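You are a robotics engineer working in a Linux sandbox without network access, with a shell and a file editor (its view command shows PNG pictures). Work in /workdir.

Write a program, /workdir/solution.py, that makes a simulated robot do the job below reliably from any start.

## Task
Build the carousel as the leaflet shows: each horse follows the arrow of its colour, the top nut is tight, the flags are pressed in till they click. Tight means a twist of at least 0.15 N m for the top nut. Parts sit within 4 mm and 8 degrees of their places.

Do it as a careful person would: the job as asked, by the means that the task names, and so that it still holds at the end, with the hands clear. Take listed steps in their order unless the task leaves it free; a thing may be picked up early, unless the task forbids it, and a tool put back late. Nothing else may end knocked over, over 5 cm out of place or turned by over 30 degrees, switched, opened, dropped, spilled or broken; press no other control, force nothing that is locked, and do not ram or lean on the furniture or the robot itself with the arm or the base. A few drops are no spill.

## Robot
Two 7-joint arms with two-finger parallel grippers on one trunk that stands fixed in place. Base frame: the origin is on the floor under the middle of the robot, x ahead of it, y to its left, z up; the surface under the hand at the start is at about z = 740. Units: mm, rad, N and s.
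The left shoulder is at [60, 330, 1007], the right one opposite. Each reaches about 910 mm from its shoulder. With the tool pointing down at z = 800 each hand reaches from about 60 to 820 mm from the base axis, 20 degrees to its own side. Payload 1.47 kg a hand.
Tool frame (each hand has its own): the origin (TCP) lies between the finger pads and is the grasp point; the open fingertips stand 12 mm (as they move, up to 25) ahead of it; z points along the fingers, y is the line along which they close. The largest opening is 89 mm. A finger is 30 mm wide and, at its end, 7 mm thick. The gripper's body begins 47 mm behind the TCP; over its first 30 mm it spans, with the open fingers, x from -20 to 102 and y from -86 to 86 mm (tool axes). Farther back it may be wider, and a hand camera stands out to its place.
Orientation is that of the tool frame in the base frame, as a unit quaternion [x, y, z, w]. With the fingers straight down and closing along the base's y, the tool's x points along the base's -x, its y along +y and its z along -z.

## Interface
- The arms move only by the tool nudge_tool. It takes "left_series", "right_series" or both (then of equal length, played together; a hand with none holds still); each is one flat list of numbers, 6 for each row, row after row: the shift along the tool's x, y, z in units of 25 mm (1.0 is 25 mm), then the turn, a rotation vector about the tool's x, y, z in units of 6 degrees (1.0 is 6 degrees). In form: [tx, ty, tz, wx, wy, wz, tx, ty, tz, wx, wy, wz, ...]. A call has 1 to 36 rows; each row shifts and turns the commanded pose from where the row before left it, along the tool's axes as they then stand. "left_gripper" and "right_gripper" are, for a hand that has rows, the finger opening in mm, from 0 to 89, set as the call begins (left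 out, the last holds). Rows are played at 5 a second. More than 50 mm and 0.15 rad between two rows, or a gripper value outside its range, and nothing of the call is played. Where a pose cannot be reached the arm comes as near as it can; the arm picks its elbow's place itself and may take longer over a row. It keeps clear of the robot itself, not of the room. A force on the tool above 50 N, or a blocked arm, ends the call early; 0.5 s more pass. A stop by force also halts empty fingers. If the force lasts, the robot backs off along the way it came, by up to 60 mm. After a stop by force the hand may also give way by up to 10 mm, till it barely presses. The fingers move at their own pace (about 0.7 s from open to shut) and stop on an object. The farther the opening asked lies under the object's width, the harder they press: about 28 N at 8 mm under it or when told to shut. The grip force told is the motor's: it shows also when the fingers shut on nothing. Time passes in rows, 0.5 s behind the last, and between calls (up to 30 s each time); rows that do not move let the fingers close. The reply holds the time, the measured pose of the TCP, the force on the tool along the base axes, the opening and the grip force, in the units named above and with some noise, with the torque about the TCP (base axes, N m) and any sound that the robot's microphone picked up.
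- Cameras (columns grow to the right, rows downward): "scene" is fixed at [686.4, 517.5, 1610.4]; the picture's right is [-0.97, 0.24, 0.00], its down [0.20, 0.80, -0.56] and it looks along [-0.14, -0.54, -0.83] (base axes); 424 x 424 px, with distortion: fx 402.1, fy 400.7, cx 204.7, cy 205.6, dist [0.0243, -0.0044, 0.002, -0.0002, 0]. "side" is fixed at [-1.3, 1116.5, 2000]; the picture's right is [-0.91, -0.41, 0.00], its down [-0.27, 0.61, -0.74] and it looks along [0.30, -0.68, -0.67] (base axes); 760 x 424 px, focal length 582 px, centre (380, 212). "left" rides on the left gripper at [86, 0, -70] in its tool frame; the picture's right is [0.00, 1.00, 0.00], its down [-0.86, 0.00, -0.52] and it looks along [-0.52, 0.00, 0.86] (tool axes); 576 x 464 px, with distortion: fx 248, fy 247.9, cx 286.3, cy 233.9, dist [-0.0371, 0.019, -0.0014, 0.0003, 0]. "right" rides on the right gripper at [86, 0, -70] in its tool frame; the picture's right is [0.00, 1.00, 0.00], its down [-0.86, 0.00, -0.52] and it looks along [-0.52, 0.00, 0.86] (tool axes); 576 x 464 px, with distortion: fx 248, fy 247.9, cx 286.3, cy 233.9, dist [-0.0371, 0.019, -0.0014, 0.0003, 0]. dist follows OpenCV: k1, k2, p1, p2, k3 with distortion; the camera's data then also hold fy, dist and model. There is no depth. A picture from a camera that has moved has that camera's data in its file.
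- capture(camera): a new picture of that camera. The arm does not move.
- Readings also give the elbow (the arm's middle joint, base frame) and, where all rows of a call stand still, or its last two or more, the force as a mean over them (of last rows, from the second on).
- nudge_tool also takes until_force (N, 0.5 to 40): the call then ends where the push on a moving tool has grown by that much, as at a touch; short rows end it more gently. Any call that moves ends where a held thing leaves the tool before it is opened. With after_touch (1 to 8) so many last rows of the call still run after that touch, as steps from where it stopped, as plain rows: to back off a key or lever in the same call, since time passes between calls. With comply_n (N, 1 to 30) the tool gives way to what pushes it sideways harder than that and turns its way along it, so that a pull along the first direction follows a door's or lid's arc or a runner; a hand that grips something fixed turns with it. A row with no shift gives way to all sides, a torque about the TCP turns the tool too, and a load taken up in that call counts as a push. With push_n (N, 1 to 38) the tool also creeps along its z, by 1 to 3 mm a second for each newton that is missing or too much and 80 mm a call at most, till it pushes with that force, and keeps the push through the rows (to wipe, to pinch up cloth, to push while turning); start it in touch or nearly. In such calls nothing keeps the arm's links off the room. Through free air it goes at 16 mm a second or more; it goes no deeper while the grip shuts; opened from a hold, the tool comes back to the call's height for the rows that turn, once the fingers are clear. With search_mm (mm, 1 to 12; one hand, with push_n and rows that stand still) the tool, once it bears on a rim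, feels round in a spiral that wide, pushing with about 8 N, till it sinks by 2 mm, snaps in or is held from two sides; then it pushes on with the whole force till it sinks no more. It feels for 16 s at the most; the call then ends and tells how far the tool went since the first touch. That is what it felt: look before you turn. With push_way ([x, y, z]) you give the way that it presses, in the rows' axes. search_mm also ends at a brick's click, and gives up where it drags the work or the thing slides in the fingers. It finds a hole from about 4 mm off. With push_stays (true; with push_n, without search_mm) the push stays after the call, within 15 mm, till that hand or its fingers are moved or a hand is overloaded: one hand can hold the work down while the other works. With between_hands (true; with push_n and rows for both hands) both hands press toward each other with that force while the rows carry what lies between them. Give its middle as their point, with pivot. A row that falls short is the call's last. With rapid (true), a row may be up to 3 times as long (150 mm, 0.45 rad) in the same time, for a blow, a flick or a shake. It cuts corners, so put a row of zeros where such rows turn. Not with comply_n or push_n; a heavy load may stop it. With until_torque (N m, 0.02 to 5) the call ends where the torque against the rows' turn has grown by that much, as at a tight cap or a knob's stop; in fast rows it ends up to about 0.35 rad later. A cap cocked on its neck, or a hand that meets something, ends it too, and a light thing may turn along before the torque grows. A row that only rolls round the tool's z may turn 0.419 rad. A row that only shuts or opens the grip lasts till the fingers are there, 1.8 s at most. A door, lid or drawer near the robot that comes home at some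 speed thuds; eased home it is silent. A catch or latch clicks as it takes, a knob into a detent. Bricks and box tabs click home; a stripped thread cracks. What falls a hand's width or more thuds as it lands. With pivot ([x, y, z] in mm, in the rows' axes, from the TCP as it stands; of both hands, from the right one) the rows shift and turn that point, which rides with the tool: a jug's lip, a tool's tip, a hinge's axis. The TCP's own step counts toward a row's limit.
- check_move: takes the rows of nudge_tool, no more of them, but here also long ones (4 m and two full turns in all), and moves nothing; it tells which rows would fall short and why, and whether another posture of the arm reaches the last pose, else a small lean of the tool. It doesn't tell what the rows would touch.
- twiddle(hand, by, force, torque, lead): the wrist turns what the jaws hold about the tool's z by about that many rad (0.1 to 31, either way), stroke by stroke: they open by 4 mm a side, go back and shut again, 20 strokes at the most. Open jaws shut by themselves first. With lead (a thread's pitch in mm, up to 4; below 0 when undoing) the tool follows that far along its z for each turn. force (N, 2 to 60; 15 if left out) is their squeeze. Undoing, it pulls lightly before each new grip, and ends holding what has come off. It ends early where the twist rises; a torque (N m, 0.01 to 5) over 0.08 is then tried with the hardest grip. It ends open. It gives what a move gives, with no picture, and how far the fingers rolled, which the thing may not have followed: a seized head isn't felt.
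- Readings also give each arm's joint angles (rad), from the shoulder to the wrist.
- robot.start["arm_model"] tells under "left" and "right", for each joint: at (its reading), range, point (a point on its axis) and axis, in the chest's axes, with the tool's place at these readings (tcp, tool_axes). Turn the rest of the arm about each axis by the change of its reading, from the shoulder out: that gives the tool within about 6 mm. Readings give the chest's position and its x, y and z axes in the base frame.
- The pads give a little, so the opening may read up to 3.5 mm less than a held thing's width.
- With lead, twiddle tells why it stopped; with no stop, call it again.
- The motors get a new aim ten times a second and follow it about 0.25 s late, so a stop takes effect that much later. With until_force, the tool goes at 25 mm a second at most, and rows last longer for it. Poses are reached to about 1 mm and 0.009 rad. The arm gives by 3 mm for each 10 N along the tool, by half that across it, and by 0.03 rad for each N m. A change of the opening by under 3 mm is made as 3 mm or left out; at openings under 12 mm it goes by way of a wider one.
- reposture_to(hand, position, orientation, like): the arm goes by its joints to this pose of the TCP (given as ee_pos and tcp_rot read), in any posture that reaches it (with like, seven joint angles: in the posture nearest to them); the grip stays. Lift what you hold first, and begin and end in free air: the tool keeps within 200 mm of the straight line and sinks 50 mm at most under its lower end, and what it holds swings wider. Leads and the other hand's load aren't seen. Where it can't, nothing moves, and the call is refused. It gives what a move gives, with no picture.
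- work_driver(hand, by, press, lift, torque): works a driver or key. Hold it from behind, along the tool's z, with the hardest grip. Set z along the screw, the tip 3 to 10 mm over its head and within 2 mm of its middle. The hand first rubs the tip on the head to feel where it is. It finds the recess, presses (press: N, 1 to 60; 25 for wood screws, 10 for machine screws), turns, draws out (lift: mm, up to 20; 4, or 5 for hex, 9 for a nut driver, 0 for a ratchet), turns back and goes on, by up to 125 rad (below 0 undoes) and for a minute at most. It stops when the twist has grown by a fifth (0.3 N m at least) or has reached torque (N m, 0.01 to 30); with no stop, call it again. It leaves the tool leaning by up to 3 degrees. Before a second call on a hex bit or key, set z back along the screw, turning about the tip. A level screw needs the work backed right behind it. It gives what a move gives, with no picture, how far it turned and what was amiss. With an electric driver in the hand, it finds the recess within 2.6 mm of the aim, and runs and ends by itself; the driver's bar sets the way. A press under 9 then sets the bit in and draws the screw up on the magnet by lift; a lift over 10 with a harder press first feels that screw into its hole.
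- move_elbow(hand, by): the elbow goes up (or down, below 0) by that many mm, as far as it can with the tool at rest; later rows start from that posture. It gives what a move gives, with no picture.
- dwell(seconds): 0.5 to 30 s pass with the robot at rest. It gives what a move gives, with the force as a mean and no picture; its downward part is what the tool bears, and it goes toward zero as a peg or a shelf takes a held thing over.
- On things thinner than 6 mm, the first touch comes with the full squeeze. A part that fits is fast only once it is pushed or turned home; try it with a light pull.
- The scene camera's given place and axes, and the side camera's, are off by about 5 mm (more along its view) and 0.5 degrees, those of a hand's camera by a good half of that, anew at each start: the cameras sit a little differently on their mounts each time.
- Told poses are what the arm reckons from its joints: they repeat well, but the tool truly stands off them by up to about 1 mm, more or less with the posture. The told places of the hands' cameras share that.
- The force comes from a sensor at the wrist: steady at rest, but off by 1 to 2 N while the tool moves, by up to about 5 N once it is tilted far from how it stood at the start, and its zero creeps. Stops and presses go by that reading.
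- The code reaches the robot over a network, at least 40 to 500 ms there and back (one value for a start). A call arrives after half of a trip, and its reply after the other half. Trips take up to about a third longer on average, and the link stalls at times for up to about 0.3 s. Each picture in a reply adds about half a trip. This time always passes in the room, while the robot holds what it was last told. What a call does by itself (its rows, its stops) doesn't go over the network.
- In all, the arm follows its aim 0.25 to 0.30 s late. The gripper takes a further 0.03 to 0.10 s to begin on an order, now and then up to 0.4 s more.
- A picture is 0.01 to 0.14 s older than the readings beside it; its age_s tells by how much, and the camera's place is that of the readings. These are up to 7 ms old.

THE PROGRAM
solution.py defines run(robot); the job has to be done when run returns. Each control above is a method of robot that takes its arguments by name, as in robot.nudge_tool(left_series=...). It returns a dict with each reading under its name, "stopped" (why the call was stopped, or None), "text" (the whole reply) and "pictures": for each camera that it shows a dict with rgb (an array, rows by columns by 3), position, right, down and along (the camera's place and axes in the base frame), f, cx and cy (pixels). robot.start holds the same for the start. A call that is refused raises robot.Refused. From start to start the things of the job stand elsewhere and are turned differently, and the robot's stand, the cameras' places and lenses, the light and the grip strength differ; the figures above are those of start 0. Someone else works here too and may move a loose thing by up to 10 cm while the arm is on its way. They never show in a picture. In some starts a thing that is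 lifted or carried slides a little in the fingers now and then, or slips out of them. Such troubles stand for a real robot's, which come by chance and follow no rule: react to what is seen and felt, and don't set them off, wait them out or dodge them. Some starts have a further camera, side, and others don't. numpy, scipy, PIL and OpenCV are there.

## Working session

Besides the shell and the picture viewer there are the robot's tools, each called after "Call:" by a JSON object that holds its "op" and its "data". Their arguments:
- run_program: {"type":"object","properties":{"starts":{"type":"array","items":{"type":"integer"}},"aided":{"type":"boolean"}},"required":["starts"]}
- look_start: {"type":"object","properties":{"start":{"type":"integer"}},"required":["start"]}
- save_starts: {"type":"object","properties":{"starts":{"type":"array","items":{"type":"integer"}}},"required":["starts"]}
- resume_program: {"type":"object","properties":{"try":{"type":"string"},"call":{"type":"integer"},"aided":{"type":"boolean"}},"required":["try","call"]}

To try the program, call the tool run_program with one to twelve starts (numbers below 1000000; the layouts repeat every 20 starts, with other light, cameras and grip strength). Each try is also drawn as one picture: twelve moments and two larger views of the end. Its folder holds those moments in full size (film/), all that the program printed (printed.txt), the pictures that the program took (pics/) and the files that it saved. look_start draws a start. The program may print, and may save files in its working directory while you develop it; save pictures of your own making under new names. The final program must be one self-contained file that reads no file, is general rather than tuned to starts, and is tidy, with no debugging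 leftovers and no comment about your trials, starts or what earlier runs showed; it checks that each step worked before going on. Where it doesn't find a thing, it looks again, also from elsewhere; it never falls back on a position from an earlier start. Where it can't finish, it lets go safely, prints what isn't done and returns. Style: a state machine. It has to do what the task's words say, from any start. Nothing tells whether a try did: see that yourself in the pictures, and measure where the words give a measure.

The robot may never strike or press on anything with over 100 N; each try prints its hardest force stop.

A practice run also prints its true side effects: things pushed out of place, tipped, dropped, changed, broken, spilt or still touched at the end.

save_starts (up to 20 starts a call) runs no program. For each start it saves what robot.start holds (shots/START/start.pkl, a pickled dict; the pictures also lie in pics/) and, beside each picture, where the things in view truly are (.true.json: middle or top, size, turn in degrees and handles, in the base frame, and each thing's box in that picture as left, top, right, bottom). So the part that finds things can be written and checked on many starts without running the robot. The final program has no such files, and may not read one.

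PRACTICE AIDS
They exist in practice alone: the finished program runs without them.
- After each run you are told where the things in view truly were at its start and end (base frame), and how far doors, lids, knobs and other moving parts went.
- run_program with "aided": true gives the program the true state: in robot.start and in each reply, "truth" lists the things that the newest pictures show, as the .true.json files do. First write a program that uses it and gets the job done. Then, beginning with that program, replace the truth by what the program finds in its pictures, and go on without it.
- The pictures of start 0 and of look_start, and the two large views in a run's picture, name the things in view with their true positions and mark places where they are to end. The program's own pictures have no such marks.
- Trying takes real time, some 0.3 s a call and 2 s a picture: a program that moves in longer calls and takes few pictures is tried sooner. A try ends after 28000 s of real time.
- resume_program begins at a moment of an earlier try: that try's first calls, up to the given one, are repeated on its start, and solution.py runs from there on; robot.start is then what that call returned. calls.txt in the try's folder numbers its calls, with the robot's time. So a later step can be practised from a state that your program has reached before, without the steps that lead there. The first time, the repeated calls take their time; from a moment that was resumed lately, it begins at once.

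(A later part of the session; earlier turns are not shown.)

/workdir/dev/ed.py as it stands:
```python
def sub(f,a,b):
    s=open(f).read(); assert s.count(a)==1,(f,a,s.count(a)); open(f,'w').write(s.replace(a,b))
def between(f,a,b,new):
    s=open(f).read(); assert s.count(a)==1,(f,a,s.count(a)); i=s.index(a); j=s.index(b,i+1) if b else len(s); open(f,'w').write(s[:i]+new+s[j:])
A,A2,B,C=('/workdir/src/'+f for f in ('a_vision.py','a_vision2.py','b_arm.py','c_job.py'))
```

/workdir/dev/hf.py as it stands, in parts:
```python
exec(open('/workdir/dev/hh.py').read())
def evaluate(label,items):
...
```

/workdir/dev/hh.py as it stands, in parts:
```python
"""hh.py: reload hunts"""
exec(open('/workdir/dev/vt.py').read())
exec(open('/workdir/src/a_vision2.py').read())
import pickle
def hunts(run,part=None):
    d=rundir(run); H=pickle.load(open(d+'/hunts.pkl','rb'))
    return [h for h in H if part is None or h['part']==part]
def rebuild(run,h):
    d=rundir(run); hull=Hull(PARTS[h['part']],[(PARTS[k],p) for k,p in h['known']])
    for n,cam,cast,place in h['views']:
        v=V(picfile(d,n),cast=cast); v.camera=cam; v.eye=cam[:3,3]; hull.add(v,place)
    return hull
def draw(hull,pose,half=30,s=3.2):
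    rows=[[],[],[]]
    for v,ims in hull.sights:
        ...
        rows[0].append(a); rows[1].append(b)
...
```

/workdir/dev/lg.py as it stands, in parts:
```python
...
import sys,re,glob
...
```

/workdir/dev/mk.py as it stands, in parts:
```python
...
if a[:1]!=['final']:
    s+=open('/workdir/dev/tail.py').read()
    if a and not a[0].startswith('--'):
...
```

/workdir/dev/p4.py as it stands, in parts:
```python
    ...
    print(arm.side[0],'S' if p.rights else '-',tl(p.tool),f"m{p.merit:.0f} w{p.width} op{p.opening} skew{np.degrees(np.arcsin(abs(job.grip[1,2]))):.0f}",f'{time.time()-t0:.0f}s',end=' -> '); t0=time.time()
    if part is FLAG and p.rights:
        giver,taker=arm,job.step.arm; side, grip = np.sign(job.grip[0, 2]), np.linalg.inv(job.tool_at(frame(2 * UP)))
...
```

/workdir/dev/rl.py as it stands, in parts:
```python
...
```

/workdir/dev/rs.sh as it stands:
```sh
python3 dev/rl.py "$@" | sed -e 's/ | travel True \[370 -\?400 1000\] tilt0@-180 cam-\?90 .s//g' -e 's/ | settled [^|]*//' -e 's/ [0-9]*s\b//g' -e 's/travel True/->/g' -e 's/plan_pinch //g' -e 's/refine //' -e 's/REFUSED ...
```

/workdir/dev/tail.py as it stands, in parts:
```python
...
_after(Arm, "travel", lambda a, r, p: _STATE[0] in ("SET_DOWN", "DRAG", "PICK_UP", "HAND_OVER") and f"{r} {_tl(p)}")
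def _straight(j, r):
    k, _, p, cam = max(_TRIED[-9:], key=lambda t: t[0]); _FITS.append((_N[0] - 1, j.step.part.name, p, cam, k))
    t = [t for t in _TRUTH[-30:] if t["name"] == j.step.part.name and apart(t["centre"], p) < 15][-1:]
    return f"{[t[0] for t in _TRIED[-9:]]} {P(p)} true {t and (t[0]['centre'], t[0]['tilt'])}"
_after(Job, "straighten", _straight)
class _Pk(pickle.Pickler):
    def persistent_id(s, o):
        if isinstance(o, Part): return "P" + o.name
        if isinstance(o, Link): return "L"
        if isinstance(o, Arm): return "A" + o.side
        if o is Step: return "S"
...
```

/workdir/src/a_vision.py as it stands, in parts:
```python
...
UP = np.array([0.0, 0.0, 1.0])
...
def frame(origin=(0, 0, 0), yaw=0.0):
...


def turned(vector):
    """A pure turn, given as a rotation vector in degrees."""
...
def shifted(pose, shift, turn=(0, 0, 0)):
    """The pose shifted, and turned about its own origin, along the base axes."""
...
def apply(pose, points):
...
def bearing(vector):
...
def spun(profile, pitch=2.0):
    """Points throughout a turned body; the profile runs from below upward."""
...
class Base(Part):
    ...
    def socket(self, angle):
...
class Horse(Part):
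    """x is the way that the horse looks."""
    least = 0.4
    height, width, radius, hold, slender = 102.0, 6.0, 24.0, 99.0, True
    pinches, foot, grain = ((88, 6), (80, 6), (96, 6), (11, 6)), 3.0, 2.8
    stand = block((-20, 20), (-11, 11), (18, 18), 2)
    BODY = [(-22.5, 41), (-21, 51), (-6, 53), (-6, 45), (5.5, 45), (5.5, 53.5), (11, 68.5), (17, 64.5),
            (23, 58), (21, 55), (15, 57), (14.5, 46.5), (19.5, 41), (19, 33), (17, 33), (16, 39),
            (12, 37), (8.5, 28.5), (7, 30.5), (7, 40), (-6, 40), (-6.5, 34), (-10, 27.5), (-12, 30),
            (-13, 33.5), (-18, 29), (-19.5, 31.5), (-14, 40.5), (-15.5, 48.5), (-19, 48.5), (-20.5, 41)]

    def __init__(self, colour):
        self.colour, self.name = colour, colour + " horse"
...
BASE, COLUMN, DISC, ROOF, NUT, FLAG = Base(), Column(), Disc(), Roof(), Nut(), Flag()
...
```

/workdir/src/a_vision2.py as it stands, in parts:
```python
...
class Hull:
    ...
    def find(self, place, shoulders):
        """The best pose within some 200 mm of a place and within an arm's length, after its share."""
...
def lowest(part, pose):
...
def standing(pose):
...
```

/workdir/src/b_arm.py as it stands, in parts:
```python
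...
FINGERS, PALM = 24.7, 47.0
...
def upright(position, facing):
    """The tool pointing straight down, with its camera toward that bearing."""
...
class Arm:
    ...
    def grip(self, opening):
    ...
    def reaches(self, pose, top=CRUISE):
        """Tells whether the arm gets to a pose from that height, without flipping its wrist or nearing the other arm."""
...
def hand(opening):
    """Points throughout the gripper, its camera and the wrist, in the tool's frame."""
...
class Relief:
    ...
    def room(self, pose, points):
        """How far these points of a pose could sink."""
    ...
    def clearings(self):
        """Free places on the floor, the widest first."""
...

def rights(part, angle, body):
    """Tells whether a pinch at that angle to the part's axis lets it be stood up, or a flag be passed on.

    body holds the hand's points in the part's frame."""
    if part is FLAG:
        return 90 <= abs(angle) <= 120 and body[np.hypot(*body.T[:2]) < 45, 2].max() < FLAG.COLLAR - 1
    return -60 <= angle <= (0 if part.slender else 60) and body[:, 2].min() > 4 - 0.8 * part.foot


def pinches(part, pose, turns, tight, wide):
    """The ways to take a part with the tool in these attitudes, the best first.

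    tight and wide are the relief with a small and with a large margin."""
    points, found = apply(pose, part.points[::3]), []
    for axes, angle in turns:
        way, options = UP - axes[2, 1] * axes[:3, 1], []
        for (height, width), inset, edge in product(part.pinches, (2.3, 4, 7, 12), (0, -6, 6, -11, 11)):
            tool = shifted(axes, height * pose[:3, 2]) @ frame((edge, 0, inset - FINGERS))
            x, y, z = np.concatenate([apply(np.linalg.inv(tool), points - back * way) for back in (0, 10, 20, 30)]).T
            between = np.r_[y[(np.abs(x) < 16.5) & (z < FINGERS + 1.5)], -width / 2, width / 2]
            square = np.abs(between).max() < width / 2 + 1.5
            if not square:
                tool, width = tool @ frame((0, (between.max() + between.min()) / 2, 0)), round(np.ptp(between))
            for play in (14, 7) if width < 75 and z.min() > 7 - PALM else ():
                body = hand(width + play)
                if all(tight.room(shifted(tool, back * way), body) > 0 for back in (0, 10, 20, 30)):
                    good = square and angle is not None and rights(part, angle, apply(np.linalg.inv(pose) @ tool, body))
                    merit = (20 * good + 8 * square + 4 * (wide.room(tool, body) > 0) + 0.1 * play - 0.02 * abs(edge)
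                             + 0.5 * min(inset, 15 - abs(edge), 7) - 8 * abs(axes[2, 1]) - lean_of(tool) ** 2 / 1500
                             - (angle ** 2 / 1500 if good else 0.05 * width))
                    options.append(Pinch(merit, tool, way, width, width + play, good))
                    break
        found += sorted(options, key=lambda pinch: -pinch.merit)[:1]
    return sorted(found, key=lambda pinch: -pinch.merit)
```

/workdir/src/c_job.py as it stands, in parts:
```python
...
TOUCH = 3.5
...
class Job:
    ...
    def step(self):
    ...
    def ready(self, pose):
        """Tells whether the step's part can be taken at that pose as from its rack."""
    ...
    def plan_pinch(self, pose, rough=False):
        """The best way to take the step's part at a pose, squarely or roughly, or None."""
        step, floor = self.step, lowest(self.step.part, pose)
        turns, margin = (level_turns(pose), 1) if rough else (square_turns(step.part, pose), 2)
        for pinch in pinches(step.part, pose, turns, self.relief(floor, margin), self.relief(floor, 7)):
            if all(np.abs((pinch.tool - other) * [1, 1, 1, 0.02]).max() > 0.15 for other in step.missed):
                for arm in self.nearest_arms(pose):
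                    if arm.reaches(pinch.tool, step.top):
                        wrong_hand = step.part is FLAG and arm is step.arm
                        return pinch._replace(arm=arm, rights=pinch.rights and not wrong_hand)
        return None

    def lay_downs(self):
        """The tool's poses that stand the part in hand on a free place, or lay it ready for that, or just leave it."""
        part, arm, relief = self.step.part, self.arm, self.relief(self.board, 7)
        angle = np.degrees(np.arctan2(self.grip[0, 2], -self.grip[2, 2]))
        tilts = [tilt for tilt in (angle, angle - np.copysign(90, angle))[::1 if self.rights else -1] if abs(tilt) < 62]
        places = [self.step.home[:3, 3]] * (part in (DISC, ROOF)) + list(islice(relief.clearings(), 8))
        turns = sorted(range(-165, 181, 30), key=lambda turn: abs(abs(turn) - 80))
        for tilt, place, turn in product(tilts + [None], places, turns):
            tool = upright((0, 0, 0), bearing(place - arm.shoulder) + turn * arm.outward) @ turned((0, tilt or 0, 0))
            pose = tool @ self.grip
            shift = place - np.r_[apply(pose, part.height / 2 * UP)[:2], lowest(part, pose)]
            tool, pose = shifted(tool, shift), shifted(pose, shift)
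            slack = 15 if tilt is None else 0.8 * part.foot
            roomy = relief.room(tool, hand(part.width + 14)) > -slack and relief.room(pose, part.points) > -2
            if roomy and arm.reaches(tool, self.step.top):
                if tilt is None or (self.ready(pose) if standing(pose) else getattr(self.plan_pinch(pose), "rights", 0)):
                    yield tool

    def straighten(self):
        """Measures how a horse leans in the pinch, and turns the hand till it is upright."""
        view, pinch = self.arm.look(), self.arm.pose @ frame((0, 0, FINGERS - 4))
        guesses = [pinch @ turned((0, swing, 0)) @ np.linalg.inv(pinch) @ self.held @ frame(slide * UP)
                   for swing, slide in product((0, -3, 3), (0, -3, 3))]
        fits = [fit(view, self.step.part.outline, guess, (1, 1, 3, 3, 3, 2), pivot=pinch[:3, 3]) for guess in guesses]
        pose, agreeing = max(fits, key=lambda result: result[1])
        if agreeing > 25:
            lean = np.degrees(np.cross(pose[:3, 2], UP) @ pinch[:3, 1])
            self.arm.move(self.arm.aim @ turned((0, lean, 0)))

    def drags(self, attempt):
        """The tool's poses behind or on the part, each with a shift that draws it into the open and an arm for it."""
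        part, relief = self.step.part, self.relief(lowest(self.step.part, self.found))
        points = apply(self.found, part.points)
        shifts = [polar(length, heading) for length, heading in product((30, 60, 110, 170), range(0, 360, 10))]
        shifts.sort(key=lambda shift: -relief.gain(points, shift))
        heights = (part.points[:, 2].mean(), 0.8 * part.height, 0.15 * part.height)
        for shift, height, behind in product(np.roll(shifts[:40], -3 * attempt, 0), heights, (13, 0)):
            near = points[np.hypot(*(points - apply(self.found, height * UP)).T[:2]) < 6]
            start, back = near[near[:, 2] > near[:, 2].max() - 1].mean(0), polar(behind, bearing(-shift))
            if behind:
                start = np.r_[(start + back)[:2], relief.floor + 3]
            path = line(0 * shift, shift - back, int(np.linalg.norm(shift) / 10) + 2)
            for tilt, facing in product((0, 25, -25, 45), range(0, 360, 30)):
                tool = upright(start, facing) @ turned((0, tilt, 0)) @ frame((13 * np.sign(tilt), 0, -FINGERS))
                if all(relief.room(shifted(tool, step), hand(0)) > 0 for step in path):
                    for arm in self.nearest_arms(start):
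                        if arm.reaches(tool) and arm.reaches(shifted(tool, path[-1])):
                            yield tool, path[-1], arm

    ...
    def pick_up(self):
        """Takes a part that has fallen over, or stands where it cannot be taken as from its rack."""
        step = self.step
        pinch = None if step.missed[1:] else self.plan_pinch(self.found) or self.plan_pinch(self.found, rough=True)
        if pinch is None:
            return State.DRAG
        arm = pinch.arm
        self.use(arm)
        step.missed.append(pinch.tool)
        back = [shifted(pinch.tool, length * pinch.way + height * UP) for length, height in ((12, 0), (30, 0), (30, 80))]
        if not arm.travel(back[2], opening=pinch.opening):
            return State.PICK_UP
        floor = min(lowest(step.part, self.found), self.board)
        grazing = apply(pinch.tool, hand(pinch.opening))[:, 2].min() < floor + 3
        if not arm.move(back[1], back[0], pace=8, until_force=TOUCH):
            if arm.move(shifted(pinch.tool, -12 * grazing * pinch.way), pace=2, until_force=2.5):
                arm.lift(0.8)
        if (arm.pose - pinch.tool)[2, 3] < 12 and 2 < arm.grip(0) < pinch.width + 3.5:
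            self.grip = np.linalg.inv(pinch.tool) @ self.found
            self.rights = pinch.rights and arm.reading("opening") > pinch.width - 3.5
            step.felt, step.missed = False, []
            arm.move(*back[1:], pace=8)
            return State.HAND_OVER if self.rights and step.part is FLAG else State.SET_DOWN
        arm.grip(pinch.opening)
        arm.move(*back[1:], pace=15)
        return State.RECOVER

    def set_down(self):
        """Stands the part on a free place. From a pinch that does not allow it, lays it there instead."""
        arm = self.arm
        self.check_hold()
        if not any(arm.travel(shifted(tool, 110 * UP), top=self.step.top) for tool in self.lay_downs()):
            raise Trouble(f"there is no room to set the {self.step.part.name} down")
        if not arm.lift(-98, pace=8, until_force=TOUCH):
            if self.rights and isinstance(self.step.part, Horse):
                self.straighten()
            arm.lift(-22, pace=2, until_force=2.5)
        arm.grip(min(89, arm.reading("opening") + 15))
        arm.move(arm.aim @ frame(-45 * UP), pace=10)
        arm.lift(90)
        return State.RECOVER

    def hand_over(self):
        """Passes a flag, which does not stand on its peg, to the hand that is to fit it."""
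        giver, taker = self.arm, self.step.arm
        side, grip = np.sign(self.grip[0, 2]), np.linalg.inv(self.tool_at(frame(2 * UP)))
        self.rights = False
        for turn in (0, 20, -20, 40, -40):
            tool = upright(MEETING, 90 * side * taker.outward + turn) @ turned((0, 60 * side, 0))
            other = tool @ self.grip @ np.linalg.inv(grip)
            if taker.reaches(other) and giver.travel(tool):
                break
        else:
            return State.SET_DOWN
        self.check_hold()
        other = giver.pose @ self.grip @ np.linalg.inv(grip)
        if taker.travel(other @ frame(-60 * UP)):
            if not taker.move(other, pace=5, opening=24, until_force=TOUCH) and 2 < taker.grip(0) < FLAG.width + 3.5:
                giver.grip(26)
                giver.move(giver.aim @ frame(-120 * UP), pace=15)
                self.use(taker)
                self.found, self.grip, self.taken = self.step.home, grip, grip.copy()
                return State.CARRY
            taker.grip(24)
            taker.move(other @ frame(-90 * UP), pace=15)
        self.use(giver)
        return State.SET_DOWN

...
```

```bash
cd /workdir; python3 dev/lg.py 27_7 760 772 200| grep -v "MOVED\|repo\|PIC"; sh dev/rs.sh 27_7 990 2000 | cut -c1-170 | head -70
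```

```text
 T white horse [501.0,-73.0,800.0] -165.0 0
 T teal horse [499.0,-65.0,800.0] 16.0 0
 climb teal horse 0.42 [498.95 -63.26 748.81] y4.4 l[-0. -0.01] d [-2.29 1.75 0. ]
 fit teal horse 9 [497.52 -63.62 748.81] y11.7 l[ 0. -0.01] d [-1.43 -0.36 -0. ]
== GRASP after #760 teal horse 14
#761 2059.5 l n2 {left: 20.0} [497.2,-63.7,894.2] b-78.1 [ 0. -0.2] F [2.1,0.7,0.8] Mz 0.02 op 19.5
#762 2062.3 l n10 {until_force: 6} [497.5,-63.4,847.4] b-78.1 [ 0. -0.2] F [1.8,0.9,1.0] Mz 0.01 op 19.5
 T white horse [501.0,-73.0,800.0] -165.0 0
 T teal horse [499.0,-65.0,800.0] 16.0 0
 climb teal horse 0.4 [500.55 -66.04 748.81] y11.7 l[ 0. -0.01] d [ 3.03 -2.42 0. ]
#764 2064.6 l n2 [497.2,-63.3,893.9] b-78.1 [ 0. -0.2] F [1.7,0.9,0.6] Mz 0.0 op 19.5
== APPROACH after #764 teal horse 14
#765 2065.8 l n1 [497.3,-63.5,893.6] b-78.1 [ 0. -0.2] F [1.5,0.9,0.6] Mz 0.0 op 19.5
 T white horse [501.0,-73.0,800.0] -165.0 0
 T teal horse [499.0,-65.0,800.0] 16.0 0
 climb teal horse 0.44 [499.36 -62.12 748.81] y6.3 l[ 0. -0.01] d [1.83 1.5 0. ]
 fit teal horse 9 [499.75 -62.36 748.81] y4.5 l[-0. -0.01] d [ 0.39 -0.24 -0. ]
== GRASP after #766 teal horse 14
#767 2067.7 l n1 {left: 20.0} [499.0,-62.7,893.7] b-85.6 [ 0. -0.2] F [1.4,0.7,0.5] Mz 0.01 op 19.5
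#768 2070.5 l n10 {until_force: 6} [499.8,-62.7,847.7] b-85.4 [ 0. -0.2] F [1.6,0.8,0.8] Mz 0.01 op 19.5
 T white horse [501.0,-73.0,800.0] -165.0 0
 T teal horse [499.0,-65.0,800.0] 16.0 0
 climb teal horse 0.37 [500.94 -66.86 748.81] y4.5 l[-0. -0.01] d [ 1.2 -4.5 0. ]
#770 2072.9 l n2 [499.4,-62.8,892.7] b-85.5 [ 0. -0.2] F [1.7,0.8,0.9] Mz 0.01 op 19.5
== RECOVER after #770 teal horse 14
#771 2074.3 l n3 [499.4,-62.5,999.7] b-85.4 [ 0. -0.2] F [1.9,0.9,0.2] Mz 0.01 op 19.5
##### 027_start7

* pink horse
  RECO#992 | find 0.52 [587 87 776] ax91@19 y177 TRUE [638, 105, 773] tilt 88 err [-3 -1 2] | 0.52 [588 89 770] ax88@18 y17 TRUE [638, 105, 773] tilt 88 err [-2 -0 -1]
  PICK#1010 | left [690 122 792] tilt0@-162 cam-162 m15 w6 op20 rights False | -> [690 122 902] tilt0@-162 cam-162
  SET_#1016 | -> [453 -98 902] tilt0@-147 cam33
  RECO#1023 | 0.86 [511 -39 760] ax94@-120 y150 TRUE [485, -84, 756] tilt 94 err [0 0 1]
  PICK#1042 | right [505 -49 775] tilt0@-120 cam60 m15 w6 op20 rights False | -> [505 -49 885] tilt0@-120 cam60
  SET_#1049 | -> [489 -30 885] tilt0@-74 cam106
  RECO#1057 | 0.88 [486 -18 762] ax94@-76 y-166 TRUE [499, -68, 758] tilt 96 err [-1 1 0]
  PICK#1076 | right [509 -105 779] tilt30@-70 cam102 m31 w6 op20 rights True | -> [511 -104 889] tilt30@-70 cam102
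  SET_#1083 | -> [493 -44 949] tilt60@106 cam106 | straighten [31, 32, 34, 34, 34, 33, 30, 21, 31] [499.1 -66.26 762.47] y-166.4 l[0.78 -1.51] true ([500, -66, 814], 6)
  RECO#1093 | 0.83 [501 -62 753] ax80@-73 y-162 TRUE [516, -112, 760] tilt 80 err [-1 2 1]
  PICK#1112 | right [503 -69 775] tilt5@-73 cam107 m15 w6 op20 rights False | -> [503 -69 885] tilt5@-73 cam107
  RECO#1119 | 0.85 [499 -61 751] ax80@-72 y-163 TRUE [515, -110, 759] tilt 82 err [-0 1 1]
  PICK#1138 | right [501 -67 775] tilt5@-72 cam-72 m15 w6 op20 rights False | -> [501 -67 885] tilt5@-72 cam-72
  SET_#1145 | -> [471 -40 885] tilt15@-44 cam-44
  RECO#1152 | 0.81 [466 -28 759] ax89@-48 y-138 TRUE [501, -67, 760] tilt 90 err [-1 1 -0]
  PICK#1171 | right [531 -102 778] tilt45@-48 cam132 m33 w6 op20 rights True | -> [531 -102 888] tilt45@-48 cam132
  SET_#1178 | -> [495 -50 958] tilt45@106 cam106 | straighten [36, 21, 37, 36, 20, 35, 22, 19, 32] [501 -74.97 762.55] y-163.7 l[-0.9 4.66] true ([502, -74, 814], 0)
  RECO#1188 | 0.81 [500 -68 751] ax78@-73 y-164 TRUE [514, -117, 761] tilt 80 err [1 2 1]
  PICK#1206 | right [503 -79 775] tilt3@-73 cam107 m15 w6 op20 rights False | -> [503 -79 885] tilt3@-73 cam107
  SET_#1213 | -> [491 -35 887] tilt15@-74 cam106
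  RECO#1221 | 0.89 [486 -20 763] ax96@-73 y-163 TRUE [500, -69, 757] tilt 96 err [0 0 1]
  PICK#1240 | right [489 -32 779] tilt6@-73 cam107 m17 w6 op20 rights False | -> [489 -32 889] tilt6@-73 cam107
  SET_#1247 | -> [489 -30 882] tilt0@-74 cam106
  RECO#1255 | 0.89 [486 -20 763] ax97@-73 y-163 TRUE [501, -70, 757] tilt 96 err [0 1 1]
  PICK#1274 | right [513 -108 778] tilt37@-73 cam106 m31 w6 op20 rights True | -> [513 -108 888] tilt37@-73 cam106
  SET_#1281 | -> [493 -44 949] tilt60@106 cam106 | straighten [29, 20, 28, 30, 30, 28, 26, 31, 26] [499.53 -71.28 760.85] y-162.7 l[0.35 1.79] true ([501, -73, 813], 6)
  RECO#1291 | 0.82 [498 -77 762] ax91@103 y-167 TRUE [486, -26, 761] tilt 87 err [0 -1 -0]
  PICK#1310 | left [477 13 775] tilt60@103 cam-78 m34 w6 op20 rights True | -> [477 13 885] tilt60@103 cam-78
  SET_#1318 | -> [494 -81 952] tilt30@-117 cam-117 | straighten [23, 14, 24, 20, 15, 33, 18, 12, 22] [504.62 -59.66 764.03] y152.5 l[-3.57 -6.35] true ([503, -61, 814], 3
  RECO#1328 | 0.76 [500 -69 752] ax72@65 y155 TRUE [522, -24, 767] tilt 73 err [-1 -1 0]
  PICK#1347 | left [537 10 799] tilt33@-115 cam-115 m16 w6 op20 rights False | -> [537 10 909] tilt33@-115 cam-115
  SET_#1354 | REF | -> [498 -19 881] tilt0@-180 cam-87
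  RECO#1362 | 0.85 [504 -123 756] ax89@94 y-176 TRUE [501, -70, 757] tilt 84 err [-0 -2 -1]
  PICK#1382 | left [500 -27 779] tilt45@87 cam-80 m31 w6 op20 rights True | -> [504 -26 889] tilt45@87 cam-80
  SET_#1390 | -> [480 -81 955] tilt45@-147 cam-147 | straighten [25, 14, 25, 30, 29, 36, 22, 22, 21] [507.91 -63.64 762.55] y122.8 l[-5.65 -2.96] true ([501, -67, 815], 5
  RECO#1400 | TROUBLE cannot get back the pink horse DONE

* white horse
  RECO#1420 | 0.75 [585 244 749] ax1@-10 y-3 TRUE [586, 244, 800] tilt 0 err [0 -1 -0]

* teal horse
  RECO#1497 | 0.83 [499 -101 752] ax76@51 y-38 TRUE [625, 35, 772] tilt 90 err [-95 -97 -8]
  PICK#1516 | right [502 -97 775] tilt1@51 cam51 m15 w6 op20 rights False | -> [502 -97 885] tilt1@51 cam51
  SET_#1523 | -> [469 -42 886] tilt15@-44 cam-44
  RECO#1531 | 0.83 [462 -36 759] ax92@-42 y-132 TRUE [625, 35, 772] tilt 90 err [-126 -105 -15]
  PICK#1550 | right [535 -98 780] tilt46@-34 cam129 m30 w6 op20 rights True | -> [538 -95 889] tilt46@-34 cam129
  SET_#1557 | -> [492 -47 955] tilt45@106 cam106 | straighten [35, 23, 33, 28, 35, 20, 29, 25, 35] [497.73 -70.52 762.18] y-164.3 l[0.57 0.42] true ([498, -70, 815], 2)
  RECO#1567 | 0.75 [498 -69 751] ax81@-68 y-159 TRUE [625, 35, 772] tilt 90 err [-109 -151 -13]
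  PICK#1585 | right [535 -154 792] tilt22@-53 cam108 m27 w6 op20 rights True | -> [538 -153 902] tilt22@-53 cam108
  RECO#1593 | 0.75 [496 -69 751] ax82@-68 y-159 TRUE [625, 35, 772] tilt 90 err [-109 -151 -14]
  PICK#1612 | right [497 -72 776] tilt7@-68 cam112 m15 w6 op20 rights False | -> [497 -72 886] tilt7@-68 cam112
  RECO#1620 | 0.79 [505 -61 753] ax89@-66 y-156 TRUE [625, 35, 772] tilt 90 err [-100 -142 -19]
  PICK#1639
  DRAG#1639 | -> [528 -117 887] tilt0@-180 cam0
  RECO#1645 | 0.84 [497 -34 753] ax90@-67 y-157 TRUE [625, 35, 772] tilt 90 err [-108 -116 -19]
  PICK#1664 | right [533 -116 779] tilt30@-62 cam112 m27 w6 op20 rights True | -> [535 -116 889] tilt30@-62 cam112
  SET_#1671 | -> [491 -46 949] tilt60@106 cam106 | straighten [39, 22, 37, 37, 39, 19, 28, 21, 37] [499.72 -75.92 761.14] y-165.6 l[-1.15 4.01] true ([499, -72, 813], 0)
  RECO#1681 | 0.76 [498 -68 750] ax81@-68 y-159 TRUE [625, 35, 772] tilt 90 err [-108 -149 -14]
  PICK#1699 | right [536 -153 792] tilt22@-53 cam109 m27 w6 op20 rights True | -> [539 -151 901] tilt22@-53 cam109
  SET_#1705 | -> [491 -46 957] tilt60@106 cam106 | straighten [37, 38, 21, 36, 37, 21, 29, 29, 29] [499.66 -72.91 760.62] y-164.3 l[-1 1.57] true ([499, -72, 813], 3)
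  RECO#1715 | 0.75 [500 -69 750] ax81@-69 y-161 TRUE [625, 35, 772] tilt 90 err [-107 -151 -14]
  PICK#1733 | right [538 -160 792] tilt36@-60 cam104 m27 w6 op20 rights True | -> [541 -159 902] tilt36@-60 cam104
  SET_#1739 | -> [492 -47 963] tilt45@106 cam106 | straighten [38, 25, 39, 38, 38, 27, 30, 25, 30] [498.71 -75.62 761.35] y-164.8 l[-0.65 3.62] true ([499, -74, 813], 0)
  RECO#1749 | 0.75 [497 -69 751] ax81@-68 y-159 TRUE [625, 35, 772] tilt 90 err [-109 -151 -13]
  PICK#1767 | right [538 -160 791] tilt37@-57 cam104 m27 w6 op20 rights True | -> [542 -158 900] tilt37@-57 cam104
  RECO#1775 | 0.76 [504 -66 751] ax84@-71 y-161 TRUE [625, 35, 772] tilt 90 err [-104 -149 -16]
  PICK#1794 | right [507 -74 776] tilt6@109 cam109 m14 w6 op20 rights False | -> [507 -74 886] tilt6@109 cam109
```

```bash
cd /workdir; cat > /tmp/e.py <<'E'
exec(open('/workdir/dev/ed.py').read())
between(B,'def rights(','def pinches(','''def rights(part, angle, body):
    """Tells whether a pinch at that angle to the part's axis lets it be stood up or, if slender, be passed on.

    body holds the hand's points in the part's frame."""
    if part.slender:
        return 90 <= abs(angle) <= 120 and body[np.hypot(*body.T[:2]) < 45, 2].max() < part.hold - FINGERS - 2.3
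    return abs(angle) <= 60 and body[:, 2].min() > 4 - 0.8 * part.foot


''')
sub(B,"- (angle ** 2 / 1500 if good else 0.05 * width))","- (angle ** 2 / 1500 if good and not part.slender else 0.05 * width))")
between(C,'    def straighten(','    def drags(','')
sub(C,'''            if self.rights and isinstance(self.step.part, Horse):
                self.straighten()
''','')
sub(C,"wrong_hand = step.part is FLAG and arm is step.arm","wrong_hand = step.part.slender and arm is step.arm")
sub(C,"self.rights and step.part is FLAG","self.rights and step.part.slender")
between(C,'    def lay_downs(','    def drags(','''    def lay_downs(self):
        """The tool's poses that stand the part in hand on a free place, or lay it ready for that, or just leave it."""
        part, arm, relief = self.step.part, self.arm, self.relief(self.board, 7)
        angle = np.degrees(np.arctan2(self.grip[0, 2], -self.grip[2, 2]))
        level = angle - np.copysign(90, angle)
        wanted = [level] if part.slender else [angle, level] if self.rights else [level, angle]
        tilts = [(tilt, True) for tilt in wanted if abs(tilt) < 62] + [(np.clip(wanted[0], -40, 40), False)]
        places = [self.step.home[:3, 3]] * (part in (DISC, ROOF)) + list(islice(relief.clearings(), 8))
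        turns = sorted(range(-165, 181, 30), key=lambda turn: abs(abs(turn) - 80))
        for (tilt, exact), place, turn in product(tilts, places, turns):
            tool = upright((0, 0, 0), bearing(place - arm.shoulder) + turn * arm.outward) @ turned((0, tilt, 0))
            pose = tool @ self.grip
            shift = place - np.r_[apply(pose, part.height / 2 * UP)[:2], lowest(part, pose)]
            tool, pose = shifted(tool, shift), shifted(pose, shift)
            slack = 0.8 * part.foot if exact else 15
            roomy = relief.room(tool, hand(part.width + 14)) > -slack and relief.room(pose, part.points) > -2
            if roomy and arm.reaches(tool, self.step.top) and (not exact or self.handy(pose)):
                yield tool

    def handy(self, pose):
        """Tells whether one more grip would do to right the step's part from that pose."""
        if standing(pose):
            return self.ready(pose)
        pinch = self.plan_pinch(pose)
        return pinch is not None and pinch.rights

''')
sub(C,'''"""Passes a flag, which does not stand on its peg, to the hand that is to fit it."""
        giver, taker = self.arm, self.step.arm
''','''"""Passes a part that is too slender to be stood up to the hand that is to fit it."""
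        giver, taker, width = self.arm, self.step.arm, self.step.part.width
''')
sub(C,"opening=24, until_force=TOUCH) and 2 < taker.grip(0) < FLAG.width + 3.5:","opening=24, until_force=TOUCH) and 2 < taker.grip(0) < width + 3.5:")
sub(A,"((88, 6), (80, 6), (96, 6), (11, 6)), 3.0","((11, 6), (88, 6), (80, 6), (96, 6)), 3.0")
s=open('/workdir/dev/tail.py').read()
i=s.index('def _straight'); j=s.index('class _Pk'); s=s[:i]+s[j:]; open('/workdir/dev/tail.py','w').write(s)
s=open('/workdir/dev/p4.py').read().replace('part is FLAG and p.rights','part.slender and p.rights'); open('/workdir/dev/p4.py','w').write(s)
E
python3 /tmp/e.py
cat > /tmp/t.py <<'E'
exec(open('/workdir/dev/hh.py').read())
import sys
def items():
    for run,lo,hi in (('27_7',476,530),('27_7',993,1010),('27_6',654,700),('27_6',516,533),('27_7',719,740)):
        for h in hunts(run):
            if lo<=h['n']<=hi and len(h['views'])<=4: yield run,h
sh=[np.array([60,330,1007.]),np.array([60,-330,1007.])]
def go():
    for run,h in items():
        hull=rebuild(run,h); s,p=hull.find(h['views'][0][3],sh); t=h['truth']; c=apply(p,(0,0,51))
        print(run,h['n'],h['part'],f"was {h['share']:.2f} now {s:.2f}",c.round(),f"ax{np.degrees(np.arccos(p[2,2])):.0f}",t and (t['centre'],t['tilt']),flush=True)
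paint = [(x, y, 0) for x in np.arange(-9,9.1,2) for y in np.arange(-16,16.1,2)]
BASE.solid=[("wood",spun([(4,0),(4,151)])),("paint",np.concatenate([apply(BASE.socket(60*k),paint) for k in range(6)]))]
go()
E
python3 dev/p4.py horse 12 1 > /tmp/a.txt & python3 /tmp/t.py; wait; cat /tmp/a.txt
```

```text
27_7 485 teal horse was 0.47 now 0.60 [626.  34. 772.] ax90 ([625.0, 35.0, 772.0], 90)
27_7 504 teal horse was 0.48 now 0.67 [628.  35. 771.] ax90 ([625.0, 35.0, 772.0], 90)
27_7 523 teal horse was 0.45 now 0.51 [634.  26. 780.] ax115 ([625.0, 35.0, 772.0], 90)
27_7 1001 pink horse was 0.52 now 0.57 [636. 105. 772.] ax88 ([638.0, 105.0, 773.0], 88)
27_6 662 teal horse was 0.47 now 0.37 [727.  72. 855.] ax66 ([240.0, -130.0, 4.0], 90)
27_6 681 teal horse was 0.45 now 0.36 [722. -88. 839.] ax43 ([240.0, -130.0, 4.0], 90)
27_6 700 teal horse was 0.37 now 0.36 [ 707. -190.  784.] ax77 ([240.0, -130.0, 4.0], 90)
27_6 524 teal horse was 0.82 now 0.85 [635. 122. 764.] ax105 ([634.0, 124.0, 764.0], 103)
27_7 727 teal horse was 0.47 now 0.51 [626.  37. 768.] ax88 ([625.0, 35.0, 772.0], 90)
[577. 121.] r102 @71 l - tilt 0@83 m35 w6 op20 skew0 3s -> [455. -96.] ax90 tilt 0@33 3s
[529. 111.] r114 @80 l - tilt 0@-0 m15 w6 op20 skew0 3s -> [ 528. -107.] ax90 tilt 0@123 7s
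[435. 113.] r188 @52 l - tilt 0@-153 m15 w6 op20 skew0 4s -> [ 528. -107.] ax90 tilt 0@123 7s
[495. 136.] r154 @-80 l - tilt 0@142 m35 w6 op20 skew0 3s -> [447. -70.] ax90 tilt 0@3 3s
[514. 111.] r124 @-71 l - tilt 0@-28 m31 w6 op20 skew0 3s -> [449. -69.] ax90 tilt 0@3 3s
[514. 115.] r127 @-89 l - tilt 0@132 m35 w6 op20 skew0 3s -> [455. -96.] ax90 tilt 0@33 4s
[442. 156.] r207 @-13 l - tilt 0@-144 m35 w6 op20 skew0 3s -> [449. -69.] ax90 tilt 0@3 3s
[515.  97.] r113 @63 l - tilt 0@110 m35 w6 op20 skew0 3s -> [449. -69.] ax90 tilt 0@3 3s
[579. 124.] r106 @88 l - tilt 0@-82 m35 w6 op20 skew0 3s -> [449. -69.] ax90 tilt 0@3 3s
[610. 209.] r190 @-5 l - tilt 0@-8 m35 w6 op20 skew0 3s -> [449. -69.] ax90 tilt 0@3 3s
[526. 203.] r197 @-36 l - tilt 0@-180 m2 w14 op28 skew45 24s -> [ 536. -102.] ax90 tilt 0@-177 9s
[460. 113.] r166 @4 l - tilt 0@60 m35 w6 op20 skew0 3s -> [449. -69.] ax90 tilt 0@3 3s
```

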